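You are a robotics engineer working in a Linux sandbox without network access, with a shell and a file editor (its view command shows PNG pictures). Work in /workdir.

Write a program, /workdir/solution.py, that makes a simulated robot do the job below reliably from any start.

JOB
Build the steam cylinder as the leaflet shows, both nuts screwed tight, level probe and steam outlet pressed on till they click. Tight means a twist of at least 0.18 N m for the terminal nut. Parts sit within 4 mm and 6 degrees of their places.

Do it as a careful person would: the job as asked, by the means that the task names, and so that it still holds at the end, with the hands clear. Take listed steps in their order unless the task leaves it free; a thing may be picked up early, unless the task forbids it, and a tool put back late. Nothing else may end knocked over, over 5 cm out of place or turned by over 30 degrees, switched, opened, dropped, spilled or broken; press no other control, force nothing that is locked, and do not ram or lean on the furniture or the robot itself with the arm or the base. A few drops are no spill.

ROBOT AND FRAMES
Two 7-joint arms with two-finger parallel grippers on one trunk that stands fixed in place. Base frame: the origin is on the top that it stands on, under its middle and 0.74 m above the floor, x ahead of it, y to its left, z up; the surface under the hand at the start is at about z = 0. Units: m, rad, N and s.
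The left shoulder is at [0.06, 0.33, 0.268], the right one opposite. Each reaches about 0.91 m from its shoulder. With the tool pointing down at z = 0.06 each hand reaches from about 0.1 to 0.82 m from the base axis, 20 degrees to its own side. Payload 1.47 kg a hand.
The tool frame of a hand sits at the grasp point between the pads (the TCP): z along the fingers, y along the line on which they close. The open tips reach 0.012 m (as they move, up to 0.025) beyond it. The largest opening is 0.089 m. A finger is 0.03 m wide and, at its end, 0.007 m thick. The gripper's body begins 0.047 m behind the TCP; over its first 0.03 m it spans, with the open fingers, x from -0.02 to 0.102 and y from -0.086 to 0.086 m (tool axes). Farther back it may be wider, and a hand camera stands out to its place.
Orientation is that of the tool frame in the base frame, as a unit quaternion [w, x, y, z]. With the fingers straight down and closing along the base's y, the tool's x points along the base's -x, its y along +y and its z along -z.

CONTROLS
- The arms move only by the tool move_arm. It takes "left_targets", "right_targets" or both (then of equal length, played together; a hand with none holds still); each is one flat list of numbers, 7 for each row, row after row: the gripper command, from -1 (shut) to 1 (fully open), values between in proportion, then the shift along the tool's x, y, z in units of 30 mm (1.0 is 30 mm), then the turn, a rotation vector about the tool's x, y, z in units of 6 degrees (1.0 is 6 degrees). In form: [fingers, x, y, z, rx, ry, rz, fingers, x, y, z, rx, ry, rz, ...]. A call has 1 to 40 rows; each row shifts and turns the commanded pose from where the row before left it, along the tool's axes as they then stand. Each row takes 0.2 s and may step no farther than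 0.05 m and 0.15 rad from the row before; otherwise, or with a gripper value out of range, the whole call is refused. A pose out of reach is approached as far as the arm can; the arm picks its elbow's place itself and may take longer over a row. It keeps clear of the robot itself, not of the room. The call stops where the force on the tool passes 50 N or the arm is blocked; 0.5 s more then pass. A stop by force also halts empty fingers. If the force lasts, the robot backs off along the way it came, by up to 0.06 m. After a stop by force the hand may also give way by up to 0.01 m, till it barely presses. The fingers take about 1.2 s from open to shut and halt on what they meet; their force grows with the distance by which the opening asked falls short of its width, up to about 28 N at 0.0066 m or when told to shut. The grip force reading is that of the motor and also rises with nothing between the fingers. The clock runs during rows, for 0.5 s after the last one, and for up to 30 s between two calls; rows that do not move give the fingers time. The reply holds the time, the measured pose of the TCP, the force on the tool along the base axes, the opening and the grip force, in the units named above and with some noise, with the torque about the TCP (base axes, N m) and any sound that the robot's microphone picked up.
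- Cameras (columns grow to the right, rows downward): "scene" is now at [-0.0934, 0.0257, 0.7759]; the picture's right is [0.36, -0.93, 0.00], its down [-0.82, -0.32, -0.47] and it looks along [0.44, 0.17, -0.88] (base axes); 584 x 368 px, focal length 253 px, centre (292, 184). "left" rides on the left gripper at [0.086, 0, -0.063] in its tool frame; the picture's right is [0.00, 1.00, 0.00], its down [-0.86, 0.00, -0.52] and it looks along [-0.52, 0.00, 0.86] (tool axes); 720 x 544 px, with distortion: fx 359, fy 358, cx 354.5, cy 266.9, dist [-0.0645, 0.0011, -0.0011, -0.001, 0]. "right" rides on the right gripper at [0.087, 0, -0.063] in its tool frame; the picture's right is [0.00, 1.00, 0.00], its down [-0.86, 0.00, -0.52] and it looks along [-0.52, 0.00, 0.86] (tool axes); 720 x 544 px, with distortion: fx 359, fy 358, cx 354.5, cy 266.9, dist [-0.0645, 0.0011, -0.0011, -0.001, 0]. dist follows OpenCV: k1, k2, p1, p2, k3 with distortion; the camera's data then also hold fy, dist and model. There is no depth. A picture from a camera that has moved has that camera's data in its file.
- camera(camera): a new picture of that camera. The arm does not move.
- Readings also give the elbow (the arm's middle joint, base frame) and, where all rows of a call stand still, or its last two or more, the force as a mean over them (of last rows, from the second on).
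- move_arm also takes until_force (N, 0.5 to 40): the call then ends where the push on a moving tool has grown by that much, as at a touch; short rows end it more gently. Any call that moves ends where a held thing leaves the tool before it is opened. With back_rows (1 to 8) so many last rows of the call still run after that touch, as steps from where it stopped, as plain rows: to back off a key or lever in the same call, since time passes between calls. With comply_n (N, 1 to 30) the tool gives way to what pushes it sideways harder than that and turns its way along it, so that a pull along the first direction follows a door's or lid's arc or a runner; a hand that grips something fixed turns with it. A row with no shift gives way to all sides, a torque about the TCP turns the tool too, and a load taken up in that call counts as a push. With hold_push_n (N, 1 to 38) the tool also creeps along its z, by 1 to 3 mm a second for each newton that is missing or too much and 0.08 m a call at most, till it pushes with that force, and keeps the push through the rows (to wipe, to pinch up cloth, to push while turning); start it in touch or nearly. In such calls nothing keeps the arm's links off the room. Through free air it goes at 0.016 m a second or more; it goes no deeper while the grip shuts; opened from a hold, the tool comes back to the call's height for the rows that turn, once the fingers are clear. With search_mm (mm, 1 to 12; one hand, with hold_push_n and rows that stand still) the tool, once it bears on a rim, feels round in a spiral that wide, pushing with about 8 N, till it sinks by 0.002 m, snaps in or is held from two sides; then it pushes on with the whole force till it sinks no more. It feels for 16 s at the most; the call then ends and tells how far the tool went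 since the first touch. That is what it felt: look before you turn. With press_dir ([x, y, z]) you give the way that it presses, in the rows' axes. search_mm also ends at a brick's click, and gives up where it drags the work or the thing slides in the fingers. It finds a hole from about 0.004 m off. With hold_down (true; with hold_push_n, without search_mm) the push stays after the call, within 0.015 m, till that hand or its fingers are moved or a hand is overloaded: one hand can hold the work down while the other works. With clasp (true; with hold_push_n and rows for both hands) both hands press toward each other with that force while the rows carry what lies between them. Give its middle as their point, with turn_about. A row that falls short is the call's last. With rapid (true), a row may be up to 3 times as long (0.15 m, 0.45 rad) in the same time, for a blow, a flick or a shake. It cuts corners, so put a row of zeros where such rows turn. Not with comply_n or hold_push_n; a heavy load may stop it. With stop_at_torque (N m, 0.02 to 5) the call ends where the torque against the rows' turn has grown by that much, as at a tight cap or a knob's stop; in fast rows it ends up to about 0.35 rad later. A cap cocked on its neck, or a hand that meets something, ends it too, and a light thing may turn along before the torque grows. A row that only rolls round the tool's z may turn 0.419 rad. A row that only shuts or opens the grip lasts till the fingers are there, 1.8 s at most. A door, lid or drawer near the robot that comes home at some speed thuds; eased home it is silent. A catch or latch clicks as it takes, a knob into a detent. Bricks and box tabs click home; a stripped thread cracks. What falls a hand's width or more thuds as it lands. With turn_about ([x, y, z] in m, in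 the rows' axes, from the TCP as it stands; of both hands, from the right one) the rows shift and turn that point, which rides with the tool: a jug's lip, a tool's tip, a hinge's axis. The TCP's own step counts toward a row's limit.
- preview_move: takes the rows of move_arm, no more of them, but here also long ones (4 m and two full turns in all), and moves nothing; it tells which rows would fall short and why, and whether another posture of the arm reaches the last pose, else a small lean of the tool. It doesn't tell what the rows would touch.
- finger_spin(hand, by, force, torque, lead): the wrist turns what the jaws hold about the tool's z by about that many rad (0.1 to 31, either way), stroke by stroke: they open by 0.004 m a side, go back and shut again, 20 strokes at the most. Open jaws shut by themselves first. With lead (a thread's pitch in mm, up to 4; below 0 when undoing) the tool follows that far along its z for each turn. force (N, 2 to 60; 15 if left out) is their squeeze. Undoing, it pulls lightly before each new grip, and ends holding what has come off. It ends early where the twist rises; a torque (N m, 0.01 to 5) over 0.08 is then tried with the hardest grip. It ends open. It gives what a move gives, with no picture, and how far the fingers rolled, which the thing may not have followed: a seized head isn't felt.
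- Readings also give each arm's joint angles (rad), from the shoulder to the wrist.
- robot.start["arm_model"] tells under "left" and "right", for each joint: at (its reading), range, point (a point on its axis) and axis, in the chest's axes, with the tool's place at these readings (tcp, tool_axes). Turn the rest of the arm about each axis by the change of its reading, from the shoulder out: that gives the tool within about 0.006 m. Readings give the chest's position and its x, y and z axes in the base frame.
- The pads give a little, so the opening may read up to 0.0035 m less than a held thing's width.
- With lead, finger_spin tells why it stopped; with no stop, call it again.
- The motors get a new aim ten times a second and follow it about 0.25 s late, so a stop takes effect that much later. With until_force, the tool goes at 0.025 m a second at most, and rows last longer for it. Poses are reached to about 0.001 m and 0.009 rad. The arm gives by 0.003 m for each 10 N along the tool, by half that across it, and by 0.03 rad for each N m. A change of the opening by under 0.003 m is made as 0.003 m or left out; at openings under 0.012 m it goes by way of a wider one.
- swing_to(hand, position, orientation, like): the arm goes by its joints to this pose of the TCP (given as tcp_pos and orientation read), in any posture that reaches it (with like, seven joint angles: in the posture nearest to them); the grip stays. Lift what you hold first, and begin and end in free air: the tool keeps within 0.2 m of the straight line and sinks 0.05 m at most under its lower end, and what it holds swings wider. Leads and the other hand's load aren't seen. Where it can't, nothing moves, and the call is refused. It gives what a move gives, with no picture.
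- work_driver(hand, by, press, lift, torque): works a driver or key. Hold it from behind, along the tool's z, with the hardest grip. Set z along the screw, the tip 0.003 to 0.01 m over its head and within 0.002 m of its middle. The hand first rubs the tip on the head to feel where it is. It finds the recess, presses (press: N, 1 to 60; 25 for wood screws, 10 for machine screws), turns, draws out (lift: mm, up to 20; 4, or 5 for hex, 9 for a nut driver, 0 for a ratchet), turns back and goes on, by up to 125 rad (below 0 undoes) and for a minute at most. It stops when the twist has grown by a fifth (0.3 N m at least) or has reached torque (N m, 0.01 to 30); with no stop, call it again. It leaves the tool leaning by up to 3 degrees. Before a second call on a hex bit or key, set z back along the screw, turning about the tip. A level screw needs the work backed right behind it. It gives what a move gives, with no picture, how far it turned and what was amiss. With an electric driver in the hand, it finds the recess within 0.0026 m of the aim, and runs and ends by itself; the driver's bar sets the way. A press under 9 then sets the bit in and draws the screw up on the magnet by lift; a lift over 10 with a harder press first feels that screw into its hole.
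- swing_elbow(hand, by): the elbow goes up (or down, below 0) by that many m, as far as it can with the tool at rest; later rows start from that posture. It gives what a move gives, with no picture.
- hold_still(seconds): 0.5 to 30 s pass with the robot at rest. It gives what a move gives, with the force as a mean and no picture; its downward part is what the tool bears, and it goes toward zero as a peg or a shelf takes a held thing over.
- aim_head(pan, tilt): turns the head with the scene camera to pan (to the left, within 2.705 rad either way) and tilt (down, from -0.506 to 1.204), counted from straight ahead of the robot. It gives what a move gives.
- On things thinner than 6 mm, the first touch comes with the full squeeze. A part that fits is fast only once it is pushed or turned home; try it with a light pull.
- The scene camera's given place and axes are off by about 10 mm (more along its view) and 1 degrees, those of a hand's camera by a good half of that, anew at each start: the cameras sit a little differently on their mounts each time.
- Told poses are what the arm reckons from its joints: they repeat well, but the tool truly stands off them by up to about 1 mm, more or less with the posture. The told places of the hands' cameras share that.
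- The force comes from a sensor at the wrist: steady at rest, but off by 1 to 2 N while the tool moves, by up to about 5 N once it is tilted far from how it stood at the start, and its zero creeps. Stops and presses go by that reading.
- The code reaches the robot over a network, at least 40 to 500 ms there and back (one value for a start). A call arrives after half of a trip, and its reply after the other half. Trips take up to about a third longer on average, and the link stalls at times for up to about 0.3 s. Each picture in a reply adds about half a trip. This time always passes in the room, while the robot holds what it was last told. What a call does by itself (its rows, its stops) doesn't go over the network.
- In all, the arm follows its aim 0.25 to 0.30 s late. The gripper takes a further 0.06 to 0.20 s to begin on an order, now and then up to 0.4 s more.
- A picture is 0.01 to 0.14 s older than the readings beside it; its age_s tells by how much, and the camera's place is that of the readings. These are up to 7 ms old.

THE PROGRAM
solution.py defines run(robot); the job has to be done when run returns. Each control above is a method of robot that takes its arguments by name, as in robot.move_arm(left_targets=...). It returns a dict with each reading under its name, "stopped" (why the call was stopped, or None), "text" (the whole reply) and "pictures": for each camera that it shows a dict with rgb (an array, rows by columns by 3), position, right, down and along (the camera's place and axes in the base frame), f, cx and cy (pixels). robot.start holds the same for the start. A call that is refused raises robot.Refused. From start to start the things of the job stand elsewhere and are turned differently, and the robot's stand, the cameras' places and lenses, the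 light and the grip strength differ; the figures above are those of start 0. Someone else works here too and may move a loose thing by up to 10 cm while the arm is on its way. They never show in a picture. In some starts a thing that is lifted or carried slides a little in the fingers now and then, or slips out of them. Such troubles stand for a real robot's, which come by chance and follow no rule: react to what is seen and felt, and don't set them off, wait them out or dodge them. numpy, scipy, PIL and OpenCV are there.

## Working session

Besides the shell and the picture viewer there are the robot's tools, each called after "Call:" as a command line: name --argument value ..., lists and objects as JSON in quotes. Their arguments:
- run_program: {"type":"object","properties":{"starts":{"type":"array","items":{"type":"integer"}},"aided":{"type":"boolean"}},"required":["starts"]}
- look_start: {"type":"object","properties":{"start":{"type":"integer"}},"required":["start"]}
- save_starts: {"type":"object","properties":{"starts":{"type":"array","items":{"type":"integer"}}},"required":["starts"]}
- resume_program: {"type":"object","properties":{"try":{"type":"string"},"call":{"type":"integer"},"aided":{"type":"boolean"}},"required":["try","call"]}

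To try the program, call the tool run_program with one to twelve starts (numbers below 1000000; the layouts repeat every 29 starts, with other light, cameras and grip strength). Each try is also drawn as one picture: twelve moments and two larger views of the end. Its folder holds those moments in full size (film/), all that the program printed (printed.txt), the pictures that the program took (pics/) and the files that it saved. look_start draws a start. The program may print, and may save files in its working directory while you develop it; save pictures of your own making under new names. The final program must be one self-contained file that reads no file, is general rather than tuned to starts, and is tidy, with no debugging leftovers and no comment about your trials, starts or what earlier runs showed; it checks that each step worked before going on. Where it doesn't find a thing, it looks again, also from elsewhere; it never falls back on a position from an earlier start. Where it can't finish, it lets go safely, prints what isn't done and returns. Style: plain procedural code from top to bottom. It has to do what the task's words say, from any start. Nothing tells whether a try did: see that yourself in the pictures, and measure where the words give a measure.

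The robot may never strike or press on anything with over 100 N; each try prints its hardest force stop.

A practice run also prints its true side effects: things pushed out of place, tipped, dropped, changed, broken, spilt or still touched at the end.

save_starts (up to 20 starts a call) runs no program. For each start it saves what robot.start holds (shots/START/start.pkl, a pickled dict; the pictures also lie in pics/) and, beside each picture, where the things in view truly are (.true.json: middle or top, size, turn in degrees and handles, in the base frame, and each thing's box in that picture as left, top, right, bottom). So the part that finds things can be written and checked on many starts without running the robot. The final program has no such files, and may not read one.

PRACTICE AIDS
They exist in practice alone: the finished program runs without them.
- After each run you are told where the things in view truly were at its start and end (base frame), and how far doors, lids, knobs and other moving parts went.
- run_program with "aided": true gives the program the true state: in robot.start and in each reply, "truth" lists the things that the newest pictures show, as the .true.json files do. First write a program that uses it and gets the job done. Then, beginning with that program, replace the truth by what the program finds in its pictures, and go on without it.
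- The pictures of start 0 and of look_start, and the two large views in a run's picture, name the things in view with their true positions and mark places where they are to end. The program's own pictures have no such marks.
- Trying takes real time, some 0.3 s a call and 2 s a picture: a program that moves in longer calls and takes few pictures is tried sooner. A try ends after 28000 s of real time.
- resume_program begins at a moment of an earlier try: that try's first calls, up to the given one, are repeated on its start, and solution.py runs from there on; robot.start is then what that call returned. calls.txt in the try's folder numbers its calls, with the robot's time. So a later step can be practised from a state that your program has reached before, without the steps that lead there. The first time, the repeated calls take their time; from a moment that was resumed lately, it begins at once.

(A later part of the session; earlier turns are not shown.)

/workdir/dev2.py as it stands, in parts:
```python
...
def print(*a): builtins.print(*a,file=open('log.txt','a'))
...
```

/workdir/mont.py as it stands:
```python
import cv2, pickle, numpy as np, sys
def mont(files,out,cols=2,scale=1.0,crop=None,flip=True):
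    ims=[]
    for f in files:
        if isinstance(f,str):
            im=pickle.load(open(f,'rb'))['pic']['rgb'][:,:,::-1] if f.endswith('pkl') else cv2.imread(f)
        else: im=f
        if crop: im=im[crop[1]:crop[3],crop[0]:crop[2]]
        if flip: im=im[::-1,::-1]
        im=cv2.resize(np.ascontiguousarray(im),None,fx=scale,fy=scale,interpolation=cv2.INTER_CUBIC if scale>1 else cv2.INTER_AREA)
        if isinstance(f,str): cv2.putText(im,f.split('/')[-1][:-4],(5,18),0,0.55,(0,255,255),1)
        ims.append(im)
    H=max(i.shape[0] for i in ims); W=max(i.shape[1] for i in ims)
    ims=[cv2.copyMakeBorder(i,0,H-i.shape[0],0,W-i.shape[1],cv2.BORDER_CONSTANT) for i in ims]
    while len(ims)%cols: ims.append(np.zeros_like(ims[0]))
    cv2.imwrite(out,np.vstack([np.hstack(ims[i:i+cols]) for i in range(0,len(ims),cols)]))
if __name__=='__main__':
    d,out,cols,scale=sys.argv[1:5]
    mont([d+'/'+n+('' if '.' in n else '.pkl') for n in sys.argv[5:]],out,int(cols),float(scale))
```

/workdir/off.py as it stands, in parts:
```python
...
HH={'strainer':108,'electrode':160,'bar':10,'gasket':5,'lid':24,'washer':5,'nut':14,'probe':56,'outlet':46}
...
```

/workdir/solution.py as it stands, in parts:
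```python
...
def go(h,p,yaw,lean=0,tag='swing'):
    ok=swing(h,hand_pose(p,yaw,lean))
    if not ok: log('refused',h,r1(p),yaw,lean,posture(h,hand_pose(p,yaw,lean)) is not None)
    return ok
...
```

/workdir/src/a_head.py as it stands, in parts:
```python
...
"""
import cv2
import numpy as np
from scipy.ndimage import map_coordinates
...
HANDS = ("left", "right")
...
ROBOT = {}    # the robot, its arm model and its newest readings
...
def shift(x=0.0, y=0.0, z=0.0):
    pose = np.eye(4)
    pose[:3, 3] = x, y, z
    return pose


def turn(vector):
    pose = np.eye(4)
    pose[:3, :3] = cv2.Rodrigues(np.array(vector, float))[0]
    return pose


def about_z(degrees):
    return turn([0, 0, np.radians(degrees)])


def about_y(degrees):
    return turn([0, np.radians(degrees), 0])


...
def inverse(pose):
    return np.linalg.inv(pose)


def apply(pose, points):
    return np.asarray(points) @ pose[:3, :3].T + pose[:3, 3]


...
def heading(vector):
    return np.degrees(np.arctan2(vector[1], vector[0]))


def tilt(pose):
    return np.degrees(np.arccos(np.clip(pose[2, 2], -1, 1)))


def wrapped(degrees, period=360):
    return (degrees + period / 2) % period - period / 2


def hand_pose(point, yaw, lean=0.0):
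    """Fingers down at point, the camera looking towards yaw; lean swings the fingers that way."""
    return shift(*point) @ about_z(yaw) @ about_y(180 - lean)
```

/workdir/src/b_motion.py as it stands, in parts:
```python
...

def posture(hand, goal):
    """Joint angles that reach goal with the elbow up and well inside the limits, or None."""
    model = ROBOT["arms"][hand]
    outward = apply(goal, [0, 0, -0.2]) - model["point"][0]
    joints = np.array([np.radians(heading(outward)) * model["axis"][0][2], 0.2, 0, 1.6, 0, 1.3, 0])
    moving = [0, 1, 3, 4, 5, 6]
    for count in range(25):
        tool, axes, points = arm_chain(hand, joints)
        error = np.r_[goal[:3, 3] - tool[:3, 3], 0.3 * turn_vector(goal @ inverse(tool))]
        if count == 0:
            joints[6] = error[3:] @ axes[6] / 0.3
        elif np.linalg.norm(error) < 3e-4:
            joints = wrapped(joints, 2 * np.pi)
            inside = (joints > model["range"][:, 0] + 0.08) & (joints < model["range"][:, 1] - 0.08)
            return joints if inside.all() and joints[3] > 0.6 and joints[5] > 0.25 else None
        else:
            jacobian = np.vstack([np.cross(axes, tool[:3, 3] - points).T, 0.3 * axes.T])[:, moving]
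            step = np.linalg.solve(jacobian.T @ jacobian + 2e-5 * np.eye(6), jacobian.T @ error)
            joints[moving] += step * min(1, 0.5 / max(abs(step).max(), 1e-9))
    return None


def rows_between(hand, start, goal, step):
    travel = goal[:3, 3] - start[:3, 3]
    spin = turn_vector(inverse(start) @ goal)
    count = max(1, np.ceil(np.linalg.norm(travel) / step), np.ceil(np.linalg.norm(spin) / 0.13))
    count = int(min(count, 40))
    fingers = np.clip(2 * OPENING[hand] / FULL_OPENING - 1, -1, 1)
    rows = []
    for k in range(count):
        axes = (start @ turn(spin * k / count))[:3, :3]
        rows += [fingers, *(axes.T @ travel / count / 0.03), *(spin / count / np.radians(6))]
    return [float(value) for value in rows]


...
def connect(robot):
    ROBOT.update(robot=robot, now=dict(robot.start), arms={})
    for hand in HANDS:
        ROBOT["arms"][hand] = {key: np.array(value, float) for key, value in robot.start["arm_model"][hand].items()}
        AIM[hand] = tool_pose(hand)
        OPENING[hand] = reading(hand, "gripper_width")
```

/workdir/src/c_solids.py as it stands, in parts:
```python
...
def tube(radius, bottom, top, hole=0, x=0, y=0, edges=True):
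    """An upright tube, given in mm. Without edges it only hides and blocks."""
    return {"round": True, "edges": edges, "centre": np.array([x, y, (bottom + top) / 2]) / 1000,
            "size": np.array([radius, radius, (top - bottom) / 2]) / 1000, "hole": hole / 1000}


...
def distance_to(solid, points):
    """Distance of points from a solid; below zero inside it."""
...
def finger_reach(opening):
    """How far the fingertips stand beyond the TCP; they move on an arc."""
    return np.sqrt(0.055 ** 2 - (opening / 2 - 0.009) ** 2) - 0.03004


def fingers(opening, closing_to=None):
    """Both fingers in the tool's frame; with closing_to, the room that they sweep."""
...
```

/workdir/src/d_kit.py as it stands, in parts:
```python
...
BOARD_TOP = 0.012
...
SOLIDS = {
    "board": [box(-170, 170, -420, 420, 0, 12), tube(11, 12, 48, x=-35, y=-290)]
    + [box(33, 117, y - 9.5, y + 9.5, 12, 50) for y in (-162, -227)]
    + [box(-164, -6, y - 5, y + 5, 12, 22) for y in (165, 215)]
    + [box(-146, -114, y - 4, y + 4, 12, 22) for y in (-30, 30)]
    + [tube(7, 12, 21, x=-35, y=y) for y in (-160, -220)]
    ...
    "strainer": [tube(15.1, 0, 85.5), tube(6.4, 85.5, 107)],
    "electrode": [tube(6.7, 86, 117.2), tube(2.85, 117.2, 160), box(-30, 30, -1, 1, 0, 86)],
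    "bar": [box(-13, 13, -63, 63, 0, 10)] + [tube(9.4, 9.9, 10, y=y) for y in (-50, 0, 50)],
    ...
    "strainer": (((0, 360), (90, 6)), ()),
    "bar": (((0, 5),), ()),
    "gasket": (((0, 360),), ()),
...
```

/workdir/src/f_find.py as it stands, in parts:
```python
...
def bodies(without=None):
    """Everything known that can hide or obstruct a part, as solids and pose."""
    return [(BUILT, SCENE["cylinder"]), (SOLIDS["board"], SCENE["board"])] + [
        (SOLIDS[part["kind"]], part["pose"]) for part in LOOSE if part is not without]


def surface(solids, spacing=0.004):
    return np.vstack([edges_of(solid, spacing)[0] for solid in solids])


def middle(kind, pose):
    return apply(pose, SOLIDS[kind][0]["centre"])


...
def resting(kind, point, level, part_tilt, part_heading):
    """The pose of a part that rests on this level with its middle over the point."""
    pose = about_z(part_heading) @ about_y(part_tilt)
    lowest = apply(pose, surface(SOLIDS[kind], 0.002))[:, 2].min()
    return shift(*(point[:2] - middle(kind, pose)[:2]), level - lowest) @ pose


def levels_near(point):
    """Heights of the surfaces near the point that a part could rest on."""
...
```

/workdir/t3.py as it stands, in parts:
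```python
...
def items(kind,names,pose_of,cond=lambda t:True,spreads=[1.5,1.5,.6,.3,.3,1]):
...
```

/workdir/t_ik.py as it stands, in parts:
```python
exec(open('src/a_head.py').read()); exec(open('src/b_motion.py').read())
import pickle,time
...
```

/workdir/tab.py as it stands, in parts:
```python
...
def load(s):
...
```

View /workdir/start0/pics/000_scene.png

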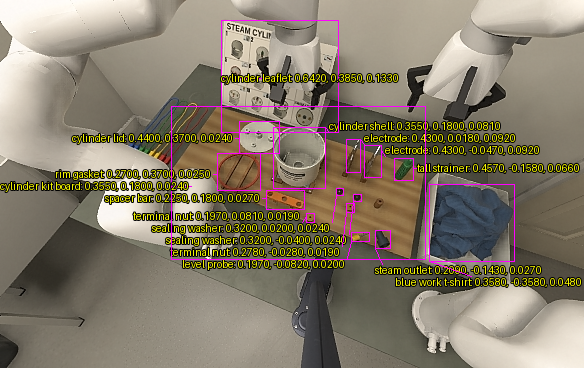

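```bash
cd /workdir && df -h . | tail -1 && ls runs/018_start40 runs/018_start40/pics | head -30 && cat tab.py && python3 -c "
import pickle,numpy as np
s=pickle.load(open('shots/0/start.pkl','rb'))
print(s.keys()); print(s['arm_model']['right'])
print(s['pictures']['left'].keys())
" && ls shots/0 shots/0/pics && python3 -c "
import json;d=json.load(open('/workdir/shots/0/pics/000_scene.true.json'));print(d[:3] if isinstance(d,list) else d)"; cat runs/018_start40/pics/*.json | head -30
```

```text
/dev/vda        252G  2.3G   79G   3% /
runs/018_start40:
calls.txt
film
film.png
g180_30.pkl
g180_89.pkl
g90_30.pkl
g90_89.pkl
log.txt
pics
printed.txt
solution.py

runs/018_start40/pics:
000_left.json
000_left.png
000_right.json
000_right.png
000_scene.json
000_scene.png
006_right.json
006_right.png
008_right.json
008_right.png
012_right.json
012_right.png
015_right.json
015_right.png
import json,glob
def load(s):
    th={}
    seen=[]
    for c in ['scene','left','right']:
        for t in json.load(open(f'shots/{s}/pics/000_{c}.true.json'))['things']:
            key=(t['name'],tuple(t['centre']))
            if key in seen: continue
            seen.append(key)
            th.setdefault(t['name'],[]).append(t)
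    return th
if __name__=='__main__':
  for s in range(29):
    th=load(s)
    sh=th['cylinder shell'][0]['centre']
    o='%2d sh %.3f %.3f|'%(s,sh[0],sh[1])
    for n,a in (('tall strainer','S'),('terminal nut','N'),('level probe','P'),('steam outlet','O'),('cylinder leaflet','L')):
        for t in th.get(n,[]):
            o+=' %s(%4.0f %4.0f z%3.0f y%4.0f t%3d)'%(a,1000*(t['centre'][0]-sh[0]),1000*(t['centre'][1]-sh[1]),1000*t['centre'][2],t.get('yaw'),t.get('tilt'))
    print(o)
    fx=[]
    for n in ('electrode','spacer bar','rim gasket','cylinder lid','sealing washer'):
        for t in th.get(n,[]):
            fx.append((round(t['centre'][0]-sh[0],3),round(t['centre'][1]-sh[1],3),t['centre'][2],t['yaw'],t['tilt']))
    if s==0: f0=fx
    if fx!=f0: print('    DIFF',fx)
    k=[k for k in th if k not in ('tall strainer','electrode','spacer bar','rim gasket','cylinder lid','sealing washer','terminal nut','level probe','steam outlet','cylinder shell','cylinder kit board','cylinder leaflet','blue work t-shirt','white laundry tote')]
    if k: print('   ',k)
dict_keys(['stopped', 'text', 'time_s', 'left_tcp_pos', 'left_orientation', 'left_wrist_force', 'left_torque', 'left_gripper_width', 'left_grasp_force', 'left_joint angles', 'left_elbow', 'right_tcp_pos', 'right_orientation', 'right_wrist_force', 'right_torque', 'right_gripper_width', 'right_grasp_force', 'right_joint angles', 'right_elbow', 'chest position', 'chest axes', 'head pan, tilt', 'pictures', 'arm_model'])
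{'at': [0.95784, -0.30473, -0.27995, 1.87152, -0.08238, 1.56155, -2.45323], 'range': [[-3.05433, 3.05433], [-2.02458, 2.05949], [-3.05433, 3.05433], [-0.05236, 3.15905], [-3.05433, 3.05433], [-1.65806, 3.10669], [-3.05433, 3.05433]], 'point': [[0.06, -0.33, 0.0], [0.06, -0.33, 0.0], [0.0094, -0.4019, 0.2795], [0.049, -0.3709, 0.2947], [0.3175, -0.1573, 0.3695], [0.3175, -0.1573, 0.3695], [0.3762, -0.1087, 0.2726]], 'axis': [[0.0, 0.0, 1.0], [-0.8179, 0.5753, 0.0], [-0.1727, -0.2455, 0.9539], [-0.6345, 0.7685, 0.0829], [0.7708, 0.6371, -0.0071], [-0.6371, 0.7708, 0.0006], [0.0013, 0.0018, -1.0]], 'slides': [False, False, False, False, False, False, False], 'tcp': [0.3764, -0.1084, 0.1228], 'tool_axes': [[-1.0, -0.0024, -0.0013], [-0.0024, 1.0, 0.0018], [0.0013, 0.0018, -1.0]]}
dict_keys(['position', 'right', 'down', 'along', 'f', 'cx', 'cy', 'fy', 'dist', 'model', 'age_s', 'rgb'])
shots/0:
pics
start.pkl

shots/0/pics:
000_left.json
000_left.png
000_left.true.json
000_right.json
000_right.png
000_right.true.json
000_scene.json
000_scene.png
000_scene.true.json
{'time_s': 0.0, 'things': [{'name': 'tall strainer', 'centre': [0.457, -0.158, 0.066], 'size': [0.03, 0.03, 0.108], 'yaw': 125.0, 'tilt': 0, 'foot_top_z': [0.012, 0.12], 'box': [394, 158, 413, 180]}, {'name': 'electrode', 'centre': [0.43, 0.018, 0.092], 'size': [0.014, 0.06, 0.16], 'yaw': -90.0, 'tilt': 1, 'foot_top_z': [0.012, 0.172], 'box': [346, 139, 360, 172]}, {'name': 'electrode', 'centre': [0.43, -0.047, 0.092], 'size': [0.014, 0.06, 0.16], 'yaw': -90.0, 'tilt': 1, 'foot_top_z': [0.012, 0.172], 'box': [364, 145, 381, 177]}, {'name': 'spacer bar', 'centre': [0.225, 0.18, 0.027], 'size': [0.126, 0.026, 0.01], 'yaw': -90.0, 'tilt': 0, 'foot_top_z': [0.022, 0.032], 'box': [266, 190, 304, 209]}, {'name': 'rim gasket',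 'centre': [0.27, 0.37, 0.025], 'size': [0.151, 0.151, 0.005], 'yaw': -90.0, 'tilt': 0, 'foot_top_z': [0.022, 0.027], 'box': [217, 153, 260, 190]}, {'name': 'cylinder lid', 'centre': [0.44, 0.37, 0.024], 'size': [0.151, 0.151, 0.024], 'yaw': -90.0, 'tilt': 0, 'foot_top_z': [0.012, 0.036], 'box': [239, 121, 279, 153]}, {'name': 'sealing washer', 'centre': [0.32, 0.02, 0.024], 'size': [0.024, 0.024, 0.005], 'yaw': -90.0, 'tilt': 0, 'foot_top_z': [0.021, 0.026], 'box': [336, 188, 343, 195]}, {'name': 'sealing washer', 'centre': [0.32, -0.04, 0.024], 'size': [0.024, 0.024, 0.005], 'yaw': -90.0, 'tilt': 0, 'foot_top_z': [0.021, 0.026], 'box': [353, 194, 361, 201]}, {'name': 'terminal nut', 'centre': [0.197, 0.081, 0.019], 'size': [0.026, 0.026, 0.014], 'yaw': -178.0, 'tilt': 0, 'foot_top_z': [0.012, 0.026], 'box': [306, 213, 314, 222]}, {'name': 'terminal nut', 'centre': [0.278, -0.028, 0.019], 'size': [0.026, 0.026, 0.014], 'yaw': -131.0, 'tilt': 0, 'foot_top_z': [0.012, 0.026], 'box': [346, 203, 354, 212]}, {'name': 'level probe', 'centre': [0.197, -0.082, 0.02], 'size': [0.016, 0.016, 0.056], 'yaw': 41.0, 'tilt': 90, 'foot_top_z': [0.01, 0.029], 'box': [351, 232, 369, 241]}, {'name': 'steam outlet', 'centre': [0.209, -0.143, 0.027], 'size': [0.034, 0.032, 0.046], 'yaw': 124.0, 'tilt': 101, 'foot_top_z': [0.007, 0.047], 'box': [375, 230, 390, 248]}, {'name': 'cylinder shell', 'centre': [0.355, 0.18, 0.081], 'size': [0.161, 0.161, 0.137], 'yaw': -90.0, 'tilt': 0, 'foot_top_z': [0.012, 0.149], 'box': [273, 127, 325, 188]}, {'name': 'cylinder kit board', 'centre': [0.355, 0.18, 0.024], 'size': [0.84, 0.34, 0.048], 'yaw': -90.0, 'tilt': 0, 'foot_top_z': [0.0, 0.048], 'box': [171, 106, 425, 259]}, {'name': 'blue work t-shirt', 'centre': [0.358, -0.358, 0.048], 'corners': [[0.21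, -0.294, 0.011], [0.257, -0.443, 0.006], [0.433, -0.422, 0.065], [0.429, -0.268, 0.008]], 'top_z': 0.148, 'own_corners': [[0.349, -0.265, 0.009], [0.377, -0.369, 0.006], [0.228, -0.278, 0.016], [0.417, -0.289, 0.005]], 'lies_open': 0.12, 'neck': [0.325, -0.467, 0.009], 'box': [429, 184, 514, 261]}, {'name': 'cylinder leaflet', 'centre': [0.642, 0.385, 0.133], 'size': [0.42, 0.193, 0.265], 'yaw': -90.0, 'tilt': 0, 'foot_top_z': [0.0, 0.265], 'box': [221, 20, 338, 132]}]}
{"position": [0.2855, 0.1214, 0.4317], "right": [-0.0004, 1.0, -0.0001], "down": [0.8552, 0.0005, 0.5183], "along": [0.5183, 0.0, -0.8552], "f": 359.0, "cx": 354.5, "cy": 266.9, "fy": 358.0, "dist": [-0.0645, 0.0011, -0.0011, -0.001, 0], "model": "radial", "age_s": 0.041}{"position": [0.3615, -0.2571, 0.3797], "right": [0.002, 1.0, 0.0002], "down": [0.8555, -0.0019, 0.5179], "along": [0.5179, -0.0008, -0.8555], "f": 359.0, "cx": 354.5, "cy": 266.9, "fy": 358.0, "dist": [-0.0645, 0.0011, -0.0011, -0.001, 0], "model": "radial", "age_s": 0.042}{"position": [-0.0868, -0.0107, 0.7782], "right": [-0.1438, -0.9896, 0.0], "down": [-0.8587, 0.1248, -0.497], "along": [0.4918, -0.0715, -0.8678], "f": 258.3, "cx": 292.0, "cy": 184.0, "age_s": 0.034}{"position": [0.3585, -0.1417, 0.3558], "right": [-1.0, 0.004, -0.0017], "down": [-0.0014, 0.0694, 0.9975], "along": [0.004, 0.9975, -0.0693], "f": 359.0, "cx": 354.5, "cy": 266.9, "fy": 358.0, "dist": [-0.0645, 0.0011, -0.0011, -0.001, 0], "model": "radial", "age_s": 0.049}{"position": [0.3584, -0.1417, 0.3558], "right": [-1.0, 0.004, -0.0017], "down": [-0.0014, 0.0694, 0.9976], "along": [0.004, 0.9975, -0.0693], "f": 359.0, "cx": 354.5, "cy": 266.9, "fy": 358.0, "dist": [-0.0645, 0.0011, -0.0011, -0.001, 0], "model": "radial", "age_s": 0.034}{"position": [0.3584, -0.1417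, 0.3558], "right": [-1.0, 0.004, -0.0017], "down": [-0.0014, 0.0694, 0.9975], "along": [0.0041, 0.9975, -0.0693], "f": 359.0, "cx": 354.5, "cy": 266.9, "fy": 358.0, "dist": [-0.0645, 0.0011, -0.0011, -0.001, 0], "model": "radial", "age_s": 0.04}{"position": [0.3584, -0.1417, 0.3558], "right": [-1.0, 0.004, -0.0017], "down": [-0.0014, 0.0694, 0.9976], "along": [0.004, 0.9975, -0.0693], "f": 359.0, "cx": 354.5, "cy": 266.9, "fy": 358.0, "dist": [-0.0645, 0.0011, -0.0011, -0.001, 0], "model": "radial", "age_s": 0.035}
```

```bash
cd /workdir && cat > src/g_plan.py <<'EOF'


# ---------------------------------------------------------------- planning grasps

def site(z, width, depth, y=0, turned=(0, 0, 0)):
    """A place for the pads, given in mm: they close along its y, and the tips pass it by up to depth."""
    return {"frame": shift(0, y / 1000, z / 1000) @ turn(np.radians(turned)), "width": width / 1000, "depth": depth / 1000}


# The sites of each part, best first.
SITES = {
    "strainer": [site(99, 12.8, 10), site(70, 30.2, 12)],
    "electrode": [site(145, 5.7, 20, turned=(0, 0, angle)) for angle in (0, 90)],
    "bar": [site(5, 26, 6, y, (0, 0, 90)) for y in (0, -25, 25, -45, 45)],
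    "gasket": [site(2.5, 8.4, 2, y) for y in (71.4, -71.4)],
    "lid": [site(16, 24, 8, turned=(0, 0, angle)) for angle in range(0, 360, 15)],
    "washer": [site(2.4, 24, 4.5)],
    "nut": [site(9, 25.6, 5), site(7, 14, 7, turned=(90, 0, 0))],
    "probe": [site(46, 16, 8), site(28, 55.8, 6, turned=(90, 0, 0)), site(18, 4.8, 6)],
    "outlet": [site(36, 22.8, 9), site(10, 33.6, 9), site(23, 45.8, 9, turned=(90, 0, 0))],
}
SYMMETRY = {"bar": 180, "electrode": 180, "lid": 360}  # the other parts are round

# The tilts in which a part is laid down to be gripped anew, the one nearest to its seat first.
STAGES = {"strainer": (0, 90), "electrode": (94,), "nut": (0, 90, 180), "probe": (90,), "outlet": (101, 0, 180)}
SPOTS = [(x, y) for y in (-0.37, -0.31, -0.11, 0.12, 0.2, 0.28) for x in (0.1, 0.04, -0.1, 0.14)]
LEANS = (0, -15, -30, 15, 25, -45, -57, -68)

# Round the board: table, leaflet, wall, what stands beyond its two ends, and the room under the shell's rim.
SURROUNDINGS = [box(-600, 600, -900, 900, -50, 0), box(190, 400, -50, 900, 0, 270), box(385, 500, -900, 900, 0, 900),
                box(-200, 200, -900, -440, 0, 150), box(-200, 200, 440, 900, 0, 60), tube(81, 12, 133, hole=74)]
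GROUND_GAP = 0.0012
TRAVEL_LEVELS = (0.26, 0.23, 0.205)


def shape(solids):
    return {"solids": solids, "points": surface(solids, 0.006)}


@lru_cache(maxsize=None)
def hand_shape(opening, closing_to=None):
    return shape(fingers(opening, closing_to) + HAND_BODY)


@lru_cache(maxsize=None)
def part_shape(kind):
    return shape(SOLIDS[kind])


def room_of(things):
    """Obstacles, from a list of solids and their poses."""
    return {"bodies": [(solids, inverse(pose)) for solids, pose in things],
            "points": np.vstack([apply(pose, surface(solids)) for solids, pose in things])}


def room_without(part):
    return room_of(bodies(part) + [(SURROUNDINGS, SCENE["board"])])


def is_clear(body, pose, room, margin):
    """Whether the body stays margin away from what is beside it and GROUND_GAP above what is under it."""
    pose = shift(z=max(margin - GROUND_GAP, 0)) @ pose
    points = apply(pose, body["points"])
    for solids, back in room["bodies"]:
        local = apply(back, points)
        if any(distance_to(solid, local).min() < margin for solid in solids):
            return False
    near = apply(inverse(pose), room["points"])
    near = near[((near > body["points"].min(axis=0) - margin) & (near < body["points"].max(axis=0) + margin)).all(axis=1)]
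    return all(distance_to(solid, near).min(initial=1) >= margin for solid in body["solids"])


def lean_of(tool):
    return np.degrees(np.arctan2(-tool[2, 0], -tool[2, 2]))


def outward(hand, point):
    return point[:2] - ROBOT["arms"][hand]["point"][0][:2]


def strain(hand, tool):
    """How awkward a pose is: the arm folded or stretched, the wrist rolled far from its middle."""
    way = outward(hand, tool[:3, 3])
    return 4 * abs(np.linalg.norm(way) - 0.38) + abs(wrapped(heading(tool[:3, 1]) + 90 - heading(way))) / 360


def raised(tool, points, level):
    """The tool's pose, lifted until none of the points that ride with it is below level."""
    return shift(z=max(0, level - apply(tool, points)[:, 2].min())) @ tool


def in_reach(hand, tool, points):
    return posture(hand, tool) is not None and posture(hand, raised(tool, points, TRAVEL_LEVELS[-1])) is not None


def turned_copies(kind, pose):
    """The poses in which the part looks just the same."""
    if kind not in SYMMETRY:
        pose = shift(*pose[:3, 3]) @ about_z(heading(pose[:3, 2]) if 3 < tilt(pose) < 177 else 0) @ about_y(tilt(pose))
    return [pose @ about_z(angle) for angle in range(0, 360, SYMMETRY.get(kind, 15))]


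def pad_point(place, lean, headroom):
    """Where on the pad the site comes to lie so that the pad's corner stays off the ground, or None."""
    sine, cosine = np.sin(np.radians(abs(lean))), np.cos(np.radians(lean))
    for across in (0, 0.004, 0.008, 0.011):
        depth = min(place["depth"], (headroom - GROUND_GAP - 0.0003 - (0.015 - across) * sine) / cosine)
        if depth >= (min(place["depth"], 0.006) if lean else 0):
            return np.array([np.sign(lean) * across, 0, finger_reach(place["width"]) - depth])
    return None


def grasps(kind, pose):
    """All ways to take the part, best first. Each has the tool's pose and the grip: the part in the tool's frame."""
    found = []
    levels = levels_near(middle(kind, pose))[:2]
    for place, copy in product(SITES[kind], turned_copies(kind, pose)):
        frame = copy @ place["frame"]
        if abs(frame[2, 1]) > 0.1:
            continue
        facing = shift(*frame[:3, 3]) @ about_z(heading(frame[:3, 1]) - 90)
        pitch = inverse(facing) @ frame
        closed_on = facing @ about_y(np.degrees(np.arctan2(pitch[0, 2], pitch[2, 2]))) @ inverse(place["frame"])
        rank = 0 if kind == "lid" else [id(other) for other in SITES[kind]].index(id(place))
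        for lean in LEANS:
            pads = [pad_point(place, lean, frame[2, 3] - level) for level in levels]
            for pad in {tuple(pad) for pad in pads if pad is not None}:
                tool = facing @ about_y(180 - lean) @ shift(*-np.array(pad))
                cost = abs(lean) / 10 + rank / 2 + 100 * pad[2] - 100 * finger_reach(place["width"])
                found += [{"kind": kind, "hand": hand, "tool": tool, "grip": inverse(tool) @ closed_on, "width": place["width"],
                           "centre": np.array(pad), "cost": cost + strain(hand, tool)} for hand in HANDS]
    return sorted(found, key=lambda grasp: grasp["cost"])


def load_points(grasp):
    """Points of the hand and of the part that it holds, in the tool's frame."""
    return np.vstack([hand_shape(grasp["width"])["points"], apply(grasp["grip"], part_shape(grasp["kind"])["points"])])


def can_take(grasp, room, margin):
    itself = room_of([(SOLIDS[grasp["kind"]], grasp["grip"])])
    return (in_reach(grasp["hand"], grasp["tool"], load_points(grasp))
            and is_clear(hand_shape(grasp["width"] + 3 * margin + 0.002, grasp["width"]), grasp["tool"], room, margin)
            and is_clear(hand_shape(grasp["width"] + 0.002), np.eye(4), itself, 0.0002))


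def tools_at(grasp, goal):
    """The tool's poses that bring the part to the goal with a lean that the goal allows, best first."""
    tools = [copy @ inverse(grasp["grip"]) for copy in turned_copies(grasp["kind"], goal["pose"])]
    tools = [tool for tool in tools if abs(tool[2, 1]) < 0.1 and goal["leans"][0] <= lean_of(tool) <= goal["leans"][1]]
    return sorted(tools, key=lambda tool: strain(grasp["hand"], tool))


def placements(grasp, goal, room):
    """Those of them that the arm reaches and in which the hand has room to open, the roomy ones first."""
    opened = hand_shape(grasp["width"] + 0.007, grasp["width"])
    for margin, tool in product((0.004, 0.0005), tools_at(grasp, goal)):
        if is_clear(opened, tool, room, margin) and in_reach(grasp["hand"], tool, load_points(grasp)):
            yield tool


def transfers(kind, pose, goals, room, margin):
    """Each grasp that can bring the part from this pose to one of the goals, with that goal."""
    possible = {}
    for grasp in grasps(kind, pose):
        for number, goal in enumerate(goals):
            key = (number, grasp["hand"], (grasp["grip"].round(4) + 0).tobytes())
            if possible.get(key, True) and tools_at(grasp, goal):
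                if not can_take(grasp, room, margin):
                    break
                possible[key] = next(placements(grasp, goal, room), None) is not None
                if possible[key]:
                    yield dict(grasp, opening=grasp["width"] + 3 * margin + 0.002), goal
                    break
            else:
                possible[key] = False


def free_spots(kind, part_tilt, room):
    """Goals on the board where the part can be laid down in this tilt."""
    headings = (0, 90) if kind == "bar" else (0,) if part_tilt % 180 == 0 else (50, 75, 30, -50)
    for spot, angle in product(SPOTS, headings):
        pose = resting(kind, apply(SCENE["board"], [*spot, 0]), BOARD_TOP, part_tilt, angle)
        if is_clear(part_shape(kind), shift(z=0.002) @ pose, room, 0.012):
            yield {"pose": pose, "leans": (-46, 36)}


def plans(part, seat):
    """Grasps with their goals: the seat if that can be done at once, else a spot from which to go on."""
    kind, room = part["kind"], room_without(part)
    stages = [[seat]]
    for margin in (0.004, 0.001):
        for number in range(len(STAGES.get(kind, (0,))) + 1):
            if number == len(stages):
                onward = sum(stages, [])
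                spots = (spot for spot in free_spots(kind, STAGES.get(kind, (0,))[number - 1], room)
                         if any(transfers(kind, spot["pose"], onward, room, 0.006)))
                stages.append(list(islice(spots, 2)))
            yield from transfers(kind, part["pose"], stages[number], room, margin)
EOF
python3 - <<'EOF'
import re
p='/workdir/src/a_head.py'; s=open(p).read()
s=s.replace('import cv2\nimport numpy','from functools import lru_cache\nfrom itertools import islice, product\n\nimport cv2\nimport numpy'); open(p,'w').write(s)
p='/workdir/src/d_kit.py'; s=open(p).read()
s=s.replace('box(-30, 30, -1, 1, 0, 86)','box(-1, 1, -30, 30, 0, 86)')
s=s.replace('''    "bar": (((0, 5),), ()),''','''    "electrode": (((94, 5),), ()),
    "bar": (((0, 5),), ()),''')
s+='''
# The leaflet's order: each part with the place of its bottom in the cylinder's frame, in mm, and its turn.
STEPS = [("strainer", 0, 0, 24, 0), ("electrode", 0, 50, 24, 90), ("electrode", 0, -50, 24, 90), ("bar", 0, 0, 112, 0),
         ("gasket", 0, 0, 137, 0), ("lid", 0, 0, 142, 0), ("washer", 0, 50, 162, 0), ("washer", 0, -50, 162, 0),
         ("nut", 0, 50, 167, 0), ("nut", 0, -50, 167, 0), ("probe", -48, 0, 122, 0), ("outlet", 0, 0, 150, 0)]

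# How high above its place a part is let go.
LET_GO = {"gasket": 0.0115, "nut": 0.006, "probe": 0.023, "outlet": 0.001}
'''
open(p,'w').write(s)
EOF
cat > t8.py <<'EOF'
exec(open('off.py').read())
from tab import load
st=pickle.load(open('shots/0/start.pkl','rb'))
class R: start=st
connect(R)
NAMES={'strainer':'tall strainer','electrode':'electrode','bar':'spacer bar','gasket':'rim gasket','lid':'cylinder lid','washer':'sealing washer','nut':'terminal nut','probe':'level probe','outlet':'steam outlet'}
def true_pose(kind,t,flip=0):
    tl=t['tilt']
    if kind=='electrode' and tl<20: R=about_z(t['yaw'])
    elif 20<tl<160: R=about_z(t['yaw']+90+flip)@about_y(tl)
    else: R=about_z(t['yaw']+90)@about_y(tl)
    return shift(*t['centre'])@R@shift(z=-HH[kind]/2000)
def placed(solid,pose): return dict(solid,centre=apply(pose,solid['centre']),size=abs(pose[:3,:3])@solid['size'])
for s in map(int,sys.argv[1:]):
  th=load(s); sh=th['cylinder shell'][0]['centre']
  for flip in (0,180):
    SCENE['cylinder']=SCENE['board']=shift(*sh[:2]); BUILT[:]=SOLIDS['shell']
    LOOSE[:]=[{'kind':k,'pose':true_pose(k,t,flip)} for k,n in NAMES.items() for t in th.get(n,[])]
    out=[]; t0=time.time()
    for kind,x,y,z,a in STEPS:
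        local=shift(x/1000,y/1000,z/1000)@about_z(a)
        part=next((p for p in LOOSE if p['kind']==kind),None)
        if part is None: out.append(kind+':unseen')
        else:
          seat={'pose':SCENE['cylinder']@shift(z=LET_GO.get(kind,0))@local,'leans':(-36,36) if kind in('probe','outlet','electrode') else (-8,8)}
          o=kind[:2]+':'; t1=time.time()
          if not flip or 20<tilt(part['pose'])<160:
            for hop in range(5):
              pl=next(plans(part,seat),None)
              if pl is None: o+='NONE'; break
              g,goal=pl; tl=next(placements(g,goal,room_without(part)))
              o+='%s%s%d/%d>%d/%d%s'%(g['hand'][0].upper(),'!' if g['opening']-g['width']<.01 else '',round(wrapped(heading(g['tool'][:3,1])-90)),round(lean_of(g['tool'])),round(wrapped(heading(tl[:3,1])-90)),round(lean_of(tl)),'' if g['width']==SITES[kind][0]['width'] else 'w%d'%(g['width']*1000))
              if goal is seat: break
              o+='@%d,%d '%tuple((middle(kind,goal['pose'])[:2]-sh[:2])*1000); part['pose']=goal['pose']
            if time.time()-t1>4: o+='(%ds)'%(time.time()-t1)
            out.append(o)
          LOOSE[:]=[p for p in LOOSE if p is not part]
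        BUILT+=[placed(so,local) for so in SOLIDS[kind]]
    print(s,flip,'%.0fs'%(time.time()-t0),' | '.join(out),flush=True)
EOF
python3 t8.py 0 4 11
```

```text
0 0 5s st:R-150/0>-120/0 | el:L90/0>90/0 | el:R-90/0>-90/0 | ba:NONE | ga:L-120/0>150/0 | li:L-150/0>-150/0 | wa:L135/0>165/0 | wa:R-105/0>-120/0 | nu:R-105/0>-120/0 | nu:R-120/0>-120/0 | pr:R131/-68>-90/22 | ou:L34/0>-130/0@99,-370 R50/-68>-180/33
0 180 2s pr:L131/0>-130/0@99,-370 R50/-68>-90/22 | ou:R-146/0>-130/0@99,-370 R50/-68>-180/33
4 0 46s st:R-150/0>-120/0 | el:L90/0>90/0 | el:L90/0>90/0 | ba:NONE | ga:L-105/0>-135/0 | li:L-150/0>-150/0 | wa:L135/0>165/0 | wa:L135/0>150/0 | nu:R-105/0>-120/0 | nu:NONE(41s) | pr:L176/0>30/0@99,-370 L30/-68>165/22 | ou:R152/-68>165/33
4 180 1s pr:R-94/0>-60/0w55@99,-370 L30/-68>165/22 | ou:L152/0>-130/0@99,-370 L50/-68>165/33
11 0 94s st:R-165/0>-120/0 | el:R-90/0>-90/0 | el:R-90/0>-90/0 | ba:NONE | ga:L-120/0>135/0 | li:L150/0>150/0 | wa:R-150/0>-120/0 | wa:R-150/0>-135/0 | nu:NONE(41s) | nu:L105/0>135/0 | pr:NONE | ou:NONE(48s)
11 180 59s nu:NONE(49s) | pr:NONE(7s) | ou:R-127/15>-130/15@99,-370 R50/-68>-120/33
```

```bash
cd /workdir && python3 - <<'EOF'
s=open('t8.py').read()
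open('t8h.py','w').write(s[:s.index('for s in map')]+'''
def setup(s,upto,flip=0):
    th=load(s); sh=th['cylinder shell'][0]['centre']
    SCENE['cylinder']=SCENE['board']=shift(*sh[:2]); BUILT[:]=SOLIDS['shell']
    LOOSE[:]=[{'kind':k,'pose':true_pose(k,t,flip)} for k,n in NAMES.items() for t in th.get(n,[])]
    for i,(kind,x,y,z,a) in enumerate(STEPS):
        local=shift(x/1000,y/1000,z/1000)@about_z(a)
        part=next((p for p in LOOSE if p['kind']==kind),None)
        if i==upto: return part,{'pose':SCENE['cylinder']@shift(z=LET_GO.get(kind,0))@local,'leans':(-36,36) if kind in('probe','outlet','electrode') else (-8,8)}
        LOOSE[:]=[p for p in LOOSE if p is not part]; BUILT.extend(placed(so,local) for so in SOLIDS[kind])
def gaps(body,pose,room):
    out=[]
    for bi,(solids,back) in enumerate(room['bodies']):
        for si,so in enumerate(solids):
            d=distance_to(so,apply(back@pose,body['points'])); out.append((round(d.min()*1000,1),bi,si,(body['points'][d.argmin()]*1000).round().tolist()))
    near=apply(inverse(pose),room['points'])
    for si,so in enumerate(body['solids']):
        d=distance_to(so,near); out.append((round(d.min()*1000,1),'hand',si,((room['points'][d.argmin()]-SCENE['cylinder'][:3,3])*1000).round().tolist()))
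    return sorted(out,key=lambda o:o[0])[:2]
def why(kind,pose,room,n=12,f=lambda g:True):
    for g in [g for g in grasps(kind,pose) if f(g)][:n]:
        print(g['hand'],round(heading(g['tool'][:3,1])-90),round(lean_of(g['tool'])),'w',g['width'],(g['centre']*1000).round(1),'ik',posture(g['hand'],g['tool']) is not None,in_reach(g['hand'],g['tool'],load_points(g)),gaps(hand_shape(g['width']+.005,g['width']),g['tool'],room),gaps(hand_shape(g['width']+.002),np.eye(4),room_of([(SOLIDS[kind],g['grip'])]))[0][0])
''')
EOF
cat > t9.py <<'EOF'
exec(open('t8h.py').read())
part,seat=setup(0,3); room=room_without(part)
sp=next(free_spots('bar',0,room)); why('bar',sp['pose'],room,3)
g=grasps('bar',sp['pose'])[0]
for t in tools_at(g,seat): print(gaps(hand_shape(g['width']+.007,g['width']),t,room))
part,seat=setup(4,9); room=room_without(part)
sp=next(free_spots('nut',90,room)); why('nut',sp['pose'],room,4,lambda g:lean_of(g['tool'])<-50)
part,seat=setup(11,8); room=room_without(part); print(mm(part['pose']),tilt(part['pose']))
why('nut',part['pose'],room,14,lambda g:g['hand']=='right')
EOF
python3 t9.py
```

```text
right -180 0 w 0.026 [ 0.   0.  21.3] ik True True [(np.float64(1.5), 1, 0, [15.0, -18.0, 25.0]), (np.float64(7.5), 10, 3, [-12.0, 62.0, -92.0])] 1.0
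right 0 0 w 0.026 [ 0.   0.  21.3] ik True True [(np.float64(1.5), 1, 0, [15.0, -18.0, 25.0]), (np.float64(7.5), 10, 3, [-12.0, -62.0, -92.0])] 1.0
right -180 0 w 0.026 [ 0.   0.  21.3] ik True True [(np.float64(1.5), 1, 0, [15.0, -18.0, 25.0]), (np.float64(7.5), 10, 3, [-12.0, 62.0, -92.0])] 1.0
[(np.float64(4.0), 0, 7, [-6.0, -13.0, 25.0]), (np.float64(4.0), 'hand', 0, [-14.0, 6.0, 110.0])]
[(np.float64(4.0), 0, 7, [-6.0, -13.0, 25.0]), (np.float64(4.0), 'hand', 0, [15.0, 0.0, 110.0])]
right -130 -57 w 0.0256 [-8.   0.  19.8] ik True True [(np.float64(-69.2), 4, 3, [-37.0, 53.0, -128.0]), (np.float64(-3.0), 'hand', 9, [3.0, -440.0, 150.0])] 1.0
right 50 -57 w 0.0256 [-8.   0.  19.8] ik True True [(np.float64(4.2), 1, 0, [-15.0, -18.0, 25.0]), (np.float64(16.2), 4, 0, [-15.0, -18.0, 25.0])] 1.0
right -40 -57 w 0.014 [-8.   0.  17.9] ik True True [(np.float64(-46.0), 4, 3, [-37.0, -53.0, -102.0]), (np.float64(-25.3), 'hand', 9, [200.0, -440.0, 99.0])] 1.0
right -40 -57 w 0.014 [-8.   0.  17.9] ik True True [(np.float64(-46.0), 4, 3, [-37.0, -53.0, -102.0]), (np.float64(-25.3), 'hand', 9, [200.0, -440.0, 99.0])] 1.0
[ 171.6 -275.9    8.6] 61.0
right -152 0 w 0.0256 [ 0.   0.  19.8] ik False False [(np.float64(-4.0), 1, 0, [15.0, 18.0, 25.0]), (np.float64(-2.7), 'hand', 4, [-170.0, -371.0, 12.0])] 1.0
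right 28 0 w 0.0256 [ 0.   0.  19.8] ik False False [(np.float64(-4.0), 1, 0, [-12.0, -22.0, 25.0]), (np.float64(-2.7), 'hand', 0, [-170.0, -371.0, 12.0])] 1.0
right -152 15 w 0.0256 [ 0.   0.  19.8] ik False False [(np.float64(-5.4), 1, 0, [6.0, 22.0, 25.0]), (np.float64(-2.7), 'hand', 4, [-170.0, -371.0, 12.0])] 1.0
right -152 -15 w 0.0256 [ 0.   0.  19.8] ik False False [(np.float64(-3.9), 1, 0, [0.0, 22.0, 25.0]), (np.float64(-2.7), 'hand', 4, [-170.0, -371.0, 12.0])] 1.0
right 28 -15 w 0.0256 [ 0.   0.  19.8] ik False False [(np.float64(-5.4), 1, 0, [-6.0, -22.0, 25.0]), (np.float64(-2.7), 'hand', 0, [-170.0, -371.0, 12.0])] 1.0
right 28 15 w 0.0256 [ 0.   0.  19.8] ik False False [(np.float64(-3.9), 1, 0, [0.0, -22.0, 25.0]), (np.float64(-2.7), 'hand', 0, [-170.0, -371.0, 12.0])] 1.0
right -152 25 w 0.0256 [ 0.   0.  19.8] ik True True [(np.float64(-5.9), 1, 0, [6.0, 22.0, 25.0]), (np.float64(-2.7), 'hand', 4, [-170.0, -371.0, 12.0])] 1.0
right 28 25 w 0.0256 [ 0.   0.  19.8] ik False False [(np.float64(-3.6), 1, 0, [0.0, -22.0, 25.0]), (np.float64(-2.7), 'hand', 0, [-170.0, -371.0, 12.0])] 1.0
right -152 -30 w 0.0256 [-4.   0.  19.8] ik False False [(np.float64(-4.4), 1, 0, [-6.0, 22.0, 25.0]), (np.float64(-2.7), 'hand', 4, [-170.0, -371.0, 12.0])] 1.0
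right 28 -30 w 0.0256 [-4.   0.  19.8] ik False False [(np.float64(-4.6), 1, 0, [-12.0, -22.0, 25.0]), (np.float64(-2.6), 'hand', 0, [-170.0, -371.0, 12.0])] 1.0
right -152 -45 w 0.0256 [-4.   0.  19.8] ik False False [(np.float64(-4.0), 1, 0, [-6.0, 22.0, 25.0]), (np.float64(-2.7), 'hand', 4, [-170.0, -371.0, 12.0])] 1.0
right 28 -45 w 0.0256 [-4.   0.  19.8] ik False False [(np.float64(-5.2), 1, 0, [-15.0, -22.0, 20.0]), (np.float64(-2.1), 'hand', 0, [-170.0, -371.0, 12.0])] 1.0
right -152 -57 w 0.0256 [-8.   0.  19.8] ik False False [(np.float64(-5.1), 1, 0, [-12.0, 22.0, 25.0]), (np.float64(-2.7), 'hand', 4, [-170.0, -371.0, 12.0])] 1.0
right 28 -57 w 0.0256 [-8.   0.  19.8] ik False False [(np.float64(-4.9), 1, 0, [-15.0, -22.0, 20.0]), (np.float64(-4.9), 'hand', 8, [-112.0, -324.0, 44.0])] 1.0
```

```bash
cd /workdir && cat > t9.py <<'EOF'
exec(open('t8h.py').read())
part,seat=setup(0,3); room=room_without(part)
why('bar',part['pose'],room,40,lambda g:g['hand']=='right' and abs(lean_of(g['tool'])+30)<1 and abs(g['tool'][1,3]-.18)>.045)
part,seat=setup(4,9); room=room_without(part)
sp=next(free_spots('nut',90,room)); g=[g for g in grasps('nut',sp['pose']) if abs(lean_of(g['tool'])+57)<1 and g['hand']=='right' and g['width']>.02 and abs(wrapped(heading(g['tool'][:3,1])-140))<3][0]
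print(can_take(g,room,.006),can_take(g,room,.004))
for up in islice(free_spots('nut',0,room),2):
  for t in tools_at(g,up)[:3]: print(lean_of(t),gaps(hand_shape(g['width']+.007,g['width']),t,room))
why('nut',sp['pose'],room,4,lambda g:lean_of(g['tool'])<-60)
EOF
python3 t9.py | sed 's/np.float64//g'
```

```text
right -90 -30 w 0.026 [ 0.   0.  18.8] ik False False [((2.3), 1, 0, [-15.0, -18.0, 25.0]), ((3.8), 'hand', 0, [-144.0, -34.0, 22.0])] 1.0
right 90 -30 w 0.026 [ 0.   0.  18.8] ik True False [((2.3), 1, 0, [-15.0, -18.0, 25.0]), ((3.8), 'hand', 0, [-116.0, 34.0, 22.0])] 1.0
True True
32.999999999999986 [((-5.9), 1, 0, [12.0, -23.0, 25.0]), ((4.3), 4, 0, [15.0, 18.0, 25.0])]
32.999999999999986 [((-5.9), 1, 0, [12.0, -23.0, 25.0]), ((4.3), 4, 0, [15.0, 18.0, 25.0])]
32.999999999999986 [((-5.9), 1, 0, [12.0, -23.0, 25.0]), ((4.3), 4, 0, [15.0, 18.0, 25.0])]
32.999999999999986 [((-5.9), 1, 0, [12.0, -23.0, 25.0]), ((4.3), 4, 0, [15.0, 18.0, 25.0])]
32.999999999999986 [((-5.9), 1, 0, [12.0, -23.0, 25.0]), ((4.3), 4, 0, [15.0, 18.0, 25.0])]
32.999999999999986 [((-5.9), 1, 0, [12.0, -23.0, 25.0]), ((4.3), 4, 0, [15.0, 18.0, 25.0])]
right -130 -68 w 0.0256 [-8.   0.  19.8] ik False False [((-74.9), 4, 3, [-34.0, 42.0, -178.0]), ((1.1), 'hand', 11, [63.0, -440.0, 150.0])] 1.0
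right 50 -68 w 0.0256 [-8.   0.  19.8] ik True False [((4.4), 1, 0, [-15.0, -18.0, 25.0]), ((6.8), 'hand', 10, [170.0, -287.0, 12.0])] 1.0
right -40 -68 w 0.014 [-8.   0.  17.9] ik True True [((-41.7), 4, 3, [-37.0, -53.0, -102.0]), ((-33.8), 'hand', 9, [200.0, -440.0, 79.0])] 1.0
right -40 -68 w 0.014 [-8.   0.  17.9] ik True True [((-41.7), 4, 3, [-37.0, -53.0, -102.0]), ((-33.8), 'hand', 9, [200.0, -440.0, 79.0])] 1.0
```

```bash
cd /workdir && cat > t9.py <<'EOF'
exec(open('t8h.py').read())
src=open('src/b_motion.py').read(); i=src.index('def posture'); j=src.index('def rows_between')
exec(src[i:j].replace('def posture','def free').replace('return joints if inside.all() and joints[3] > 0.6 and joints[5] > 0.25 else None','return np.degrees(joints).round().astype(int).tolist()'))
for h,p,yaw,lean in (('right',(.225,.125,.04),-90,-30),('right',(.225,.235,.04),90,-30),('left',(.225,.235,.04),90,-30),('left',(.225,.125,.04),-90,-30),('right',(.465,-.13,.03),50,-68),('right',(.465,-.28,.03),50,-68),('left',(.465,-.13,.03),30,-68),('right',(.165,-.28,.03),28,-30),('right',(.175,-.273,.03),28,0),('right',(.175,-.273,.03),208,15)):
    print(h,p,yaw,lean,[free(h,shift(z=z)@hand_pose(p,yaw,lean)) for z in (0,.06,.12,.2)])
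EOF
python3 t9.py
```

```text
right (0.225, 0.125, 0.04) -90 -30 [[75, 17, 0, 135, 98, 7, -111], [74, 6, 0, 142, 66, 9, -80], [71, -4, 0, 144, 40, 15, -55], [68, -14, 0, 140, 24, 28, -41]]
right (0.225, 0.235, 0.04) 90 -30 [[77, 69, 0, 40, -7, 101, 167], [77, 68, 0, 32, -7, 110, 166], None, None]
left (0.225, 0.235, 0.04) 90 -30 [[6, -37, 0, -173, 52, 39, -127], [-3, -62, 0, -174, 34, 63, -111], [-7, -70, 0, 178, 31, 78, -105], [-10, -70, 0, 166, 30, 90, -101]]
left (0.225, 0.125, 0.04) -90 -30 [[61, 4, 0, 148, -17, 56, 164], [62, -6, 0, 146, -15, 67, 161], [63, -13, 0, 142, -14, 78, 159], [63, -19, 0, 133, -13, 92, 156]]
right (0.465, -0.13, 0.03) 50 -68 [[35, 77, 0, 42, -17, 128, 164], [36, 69, 0, 46, -18, 131, 163], [36, 64, 0, 46, -19, 136, 160], [36, 63, 0, 35, -24, 147, 154]]
right (0.465, -0.28, 0.03) 50 -68 [[23, 56, 0, 81, -26, 107, 161], [23, 49, 0, 84, -26, 111, 159], [24, 43, 0, 84, -27, 117, 156], [24, 37, 0, 80, -29, 125, 152]]
left (0.465, -0.13, 0.03) 30 -68 [[29, 81, 0, 38, 55, 104, -130], [28, 71, 0, 46, 55, 105, -128], [28, 65, 0, 48, 56, 108, -125], [28, 60, 0, 45, 58, 112, -118]]
right (0.165, -0.28, 0.03) 28 -30 [[27, -17, 0, 173, -1, 54, 179], [27, -33, 0, 170, -1, 72, 179], [27, -42, 0, 165, -1, 87, 179], [27, -47, 0, 153, -1, 103, 179]]
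right (0.175, -0.273, 0.03) 28 0 [[26, -108, 0, -157, 0, 85, 178], [26, -95, 0, -169, 0, 84, 178], [26, -89, 0, 180, 0, 89, 178], [26, -81, 0, 165, 0, 96, 178]]
right (0.175, -0.273, 0.03) 208 15 [[27, -36, 0, -176, 0, 47, -1], [27, -54, 0, 179, 0, 70, -1], [27, -60, 0, 171, 0, 84, -1], [27, -61, 0, 158, 0, 98, -1]]
```

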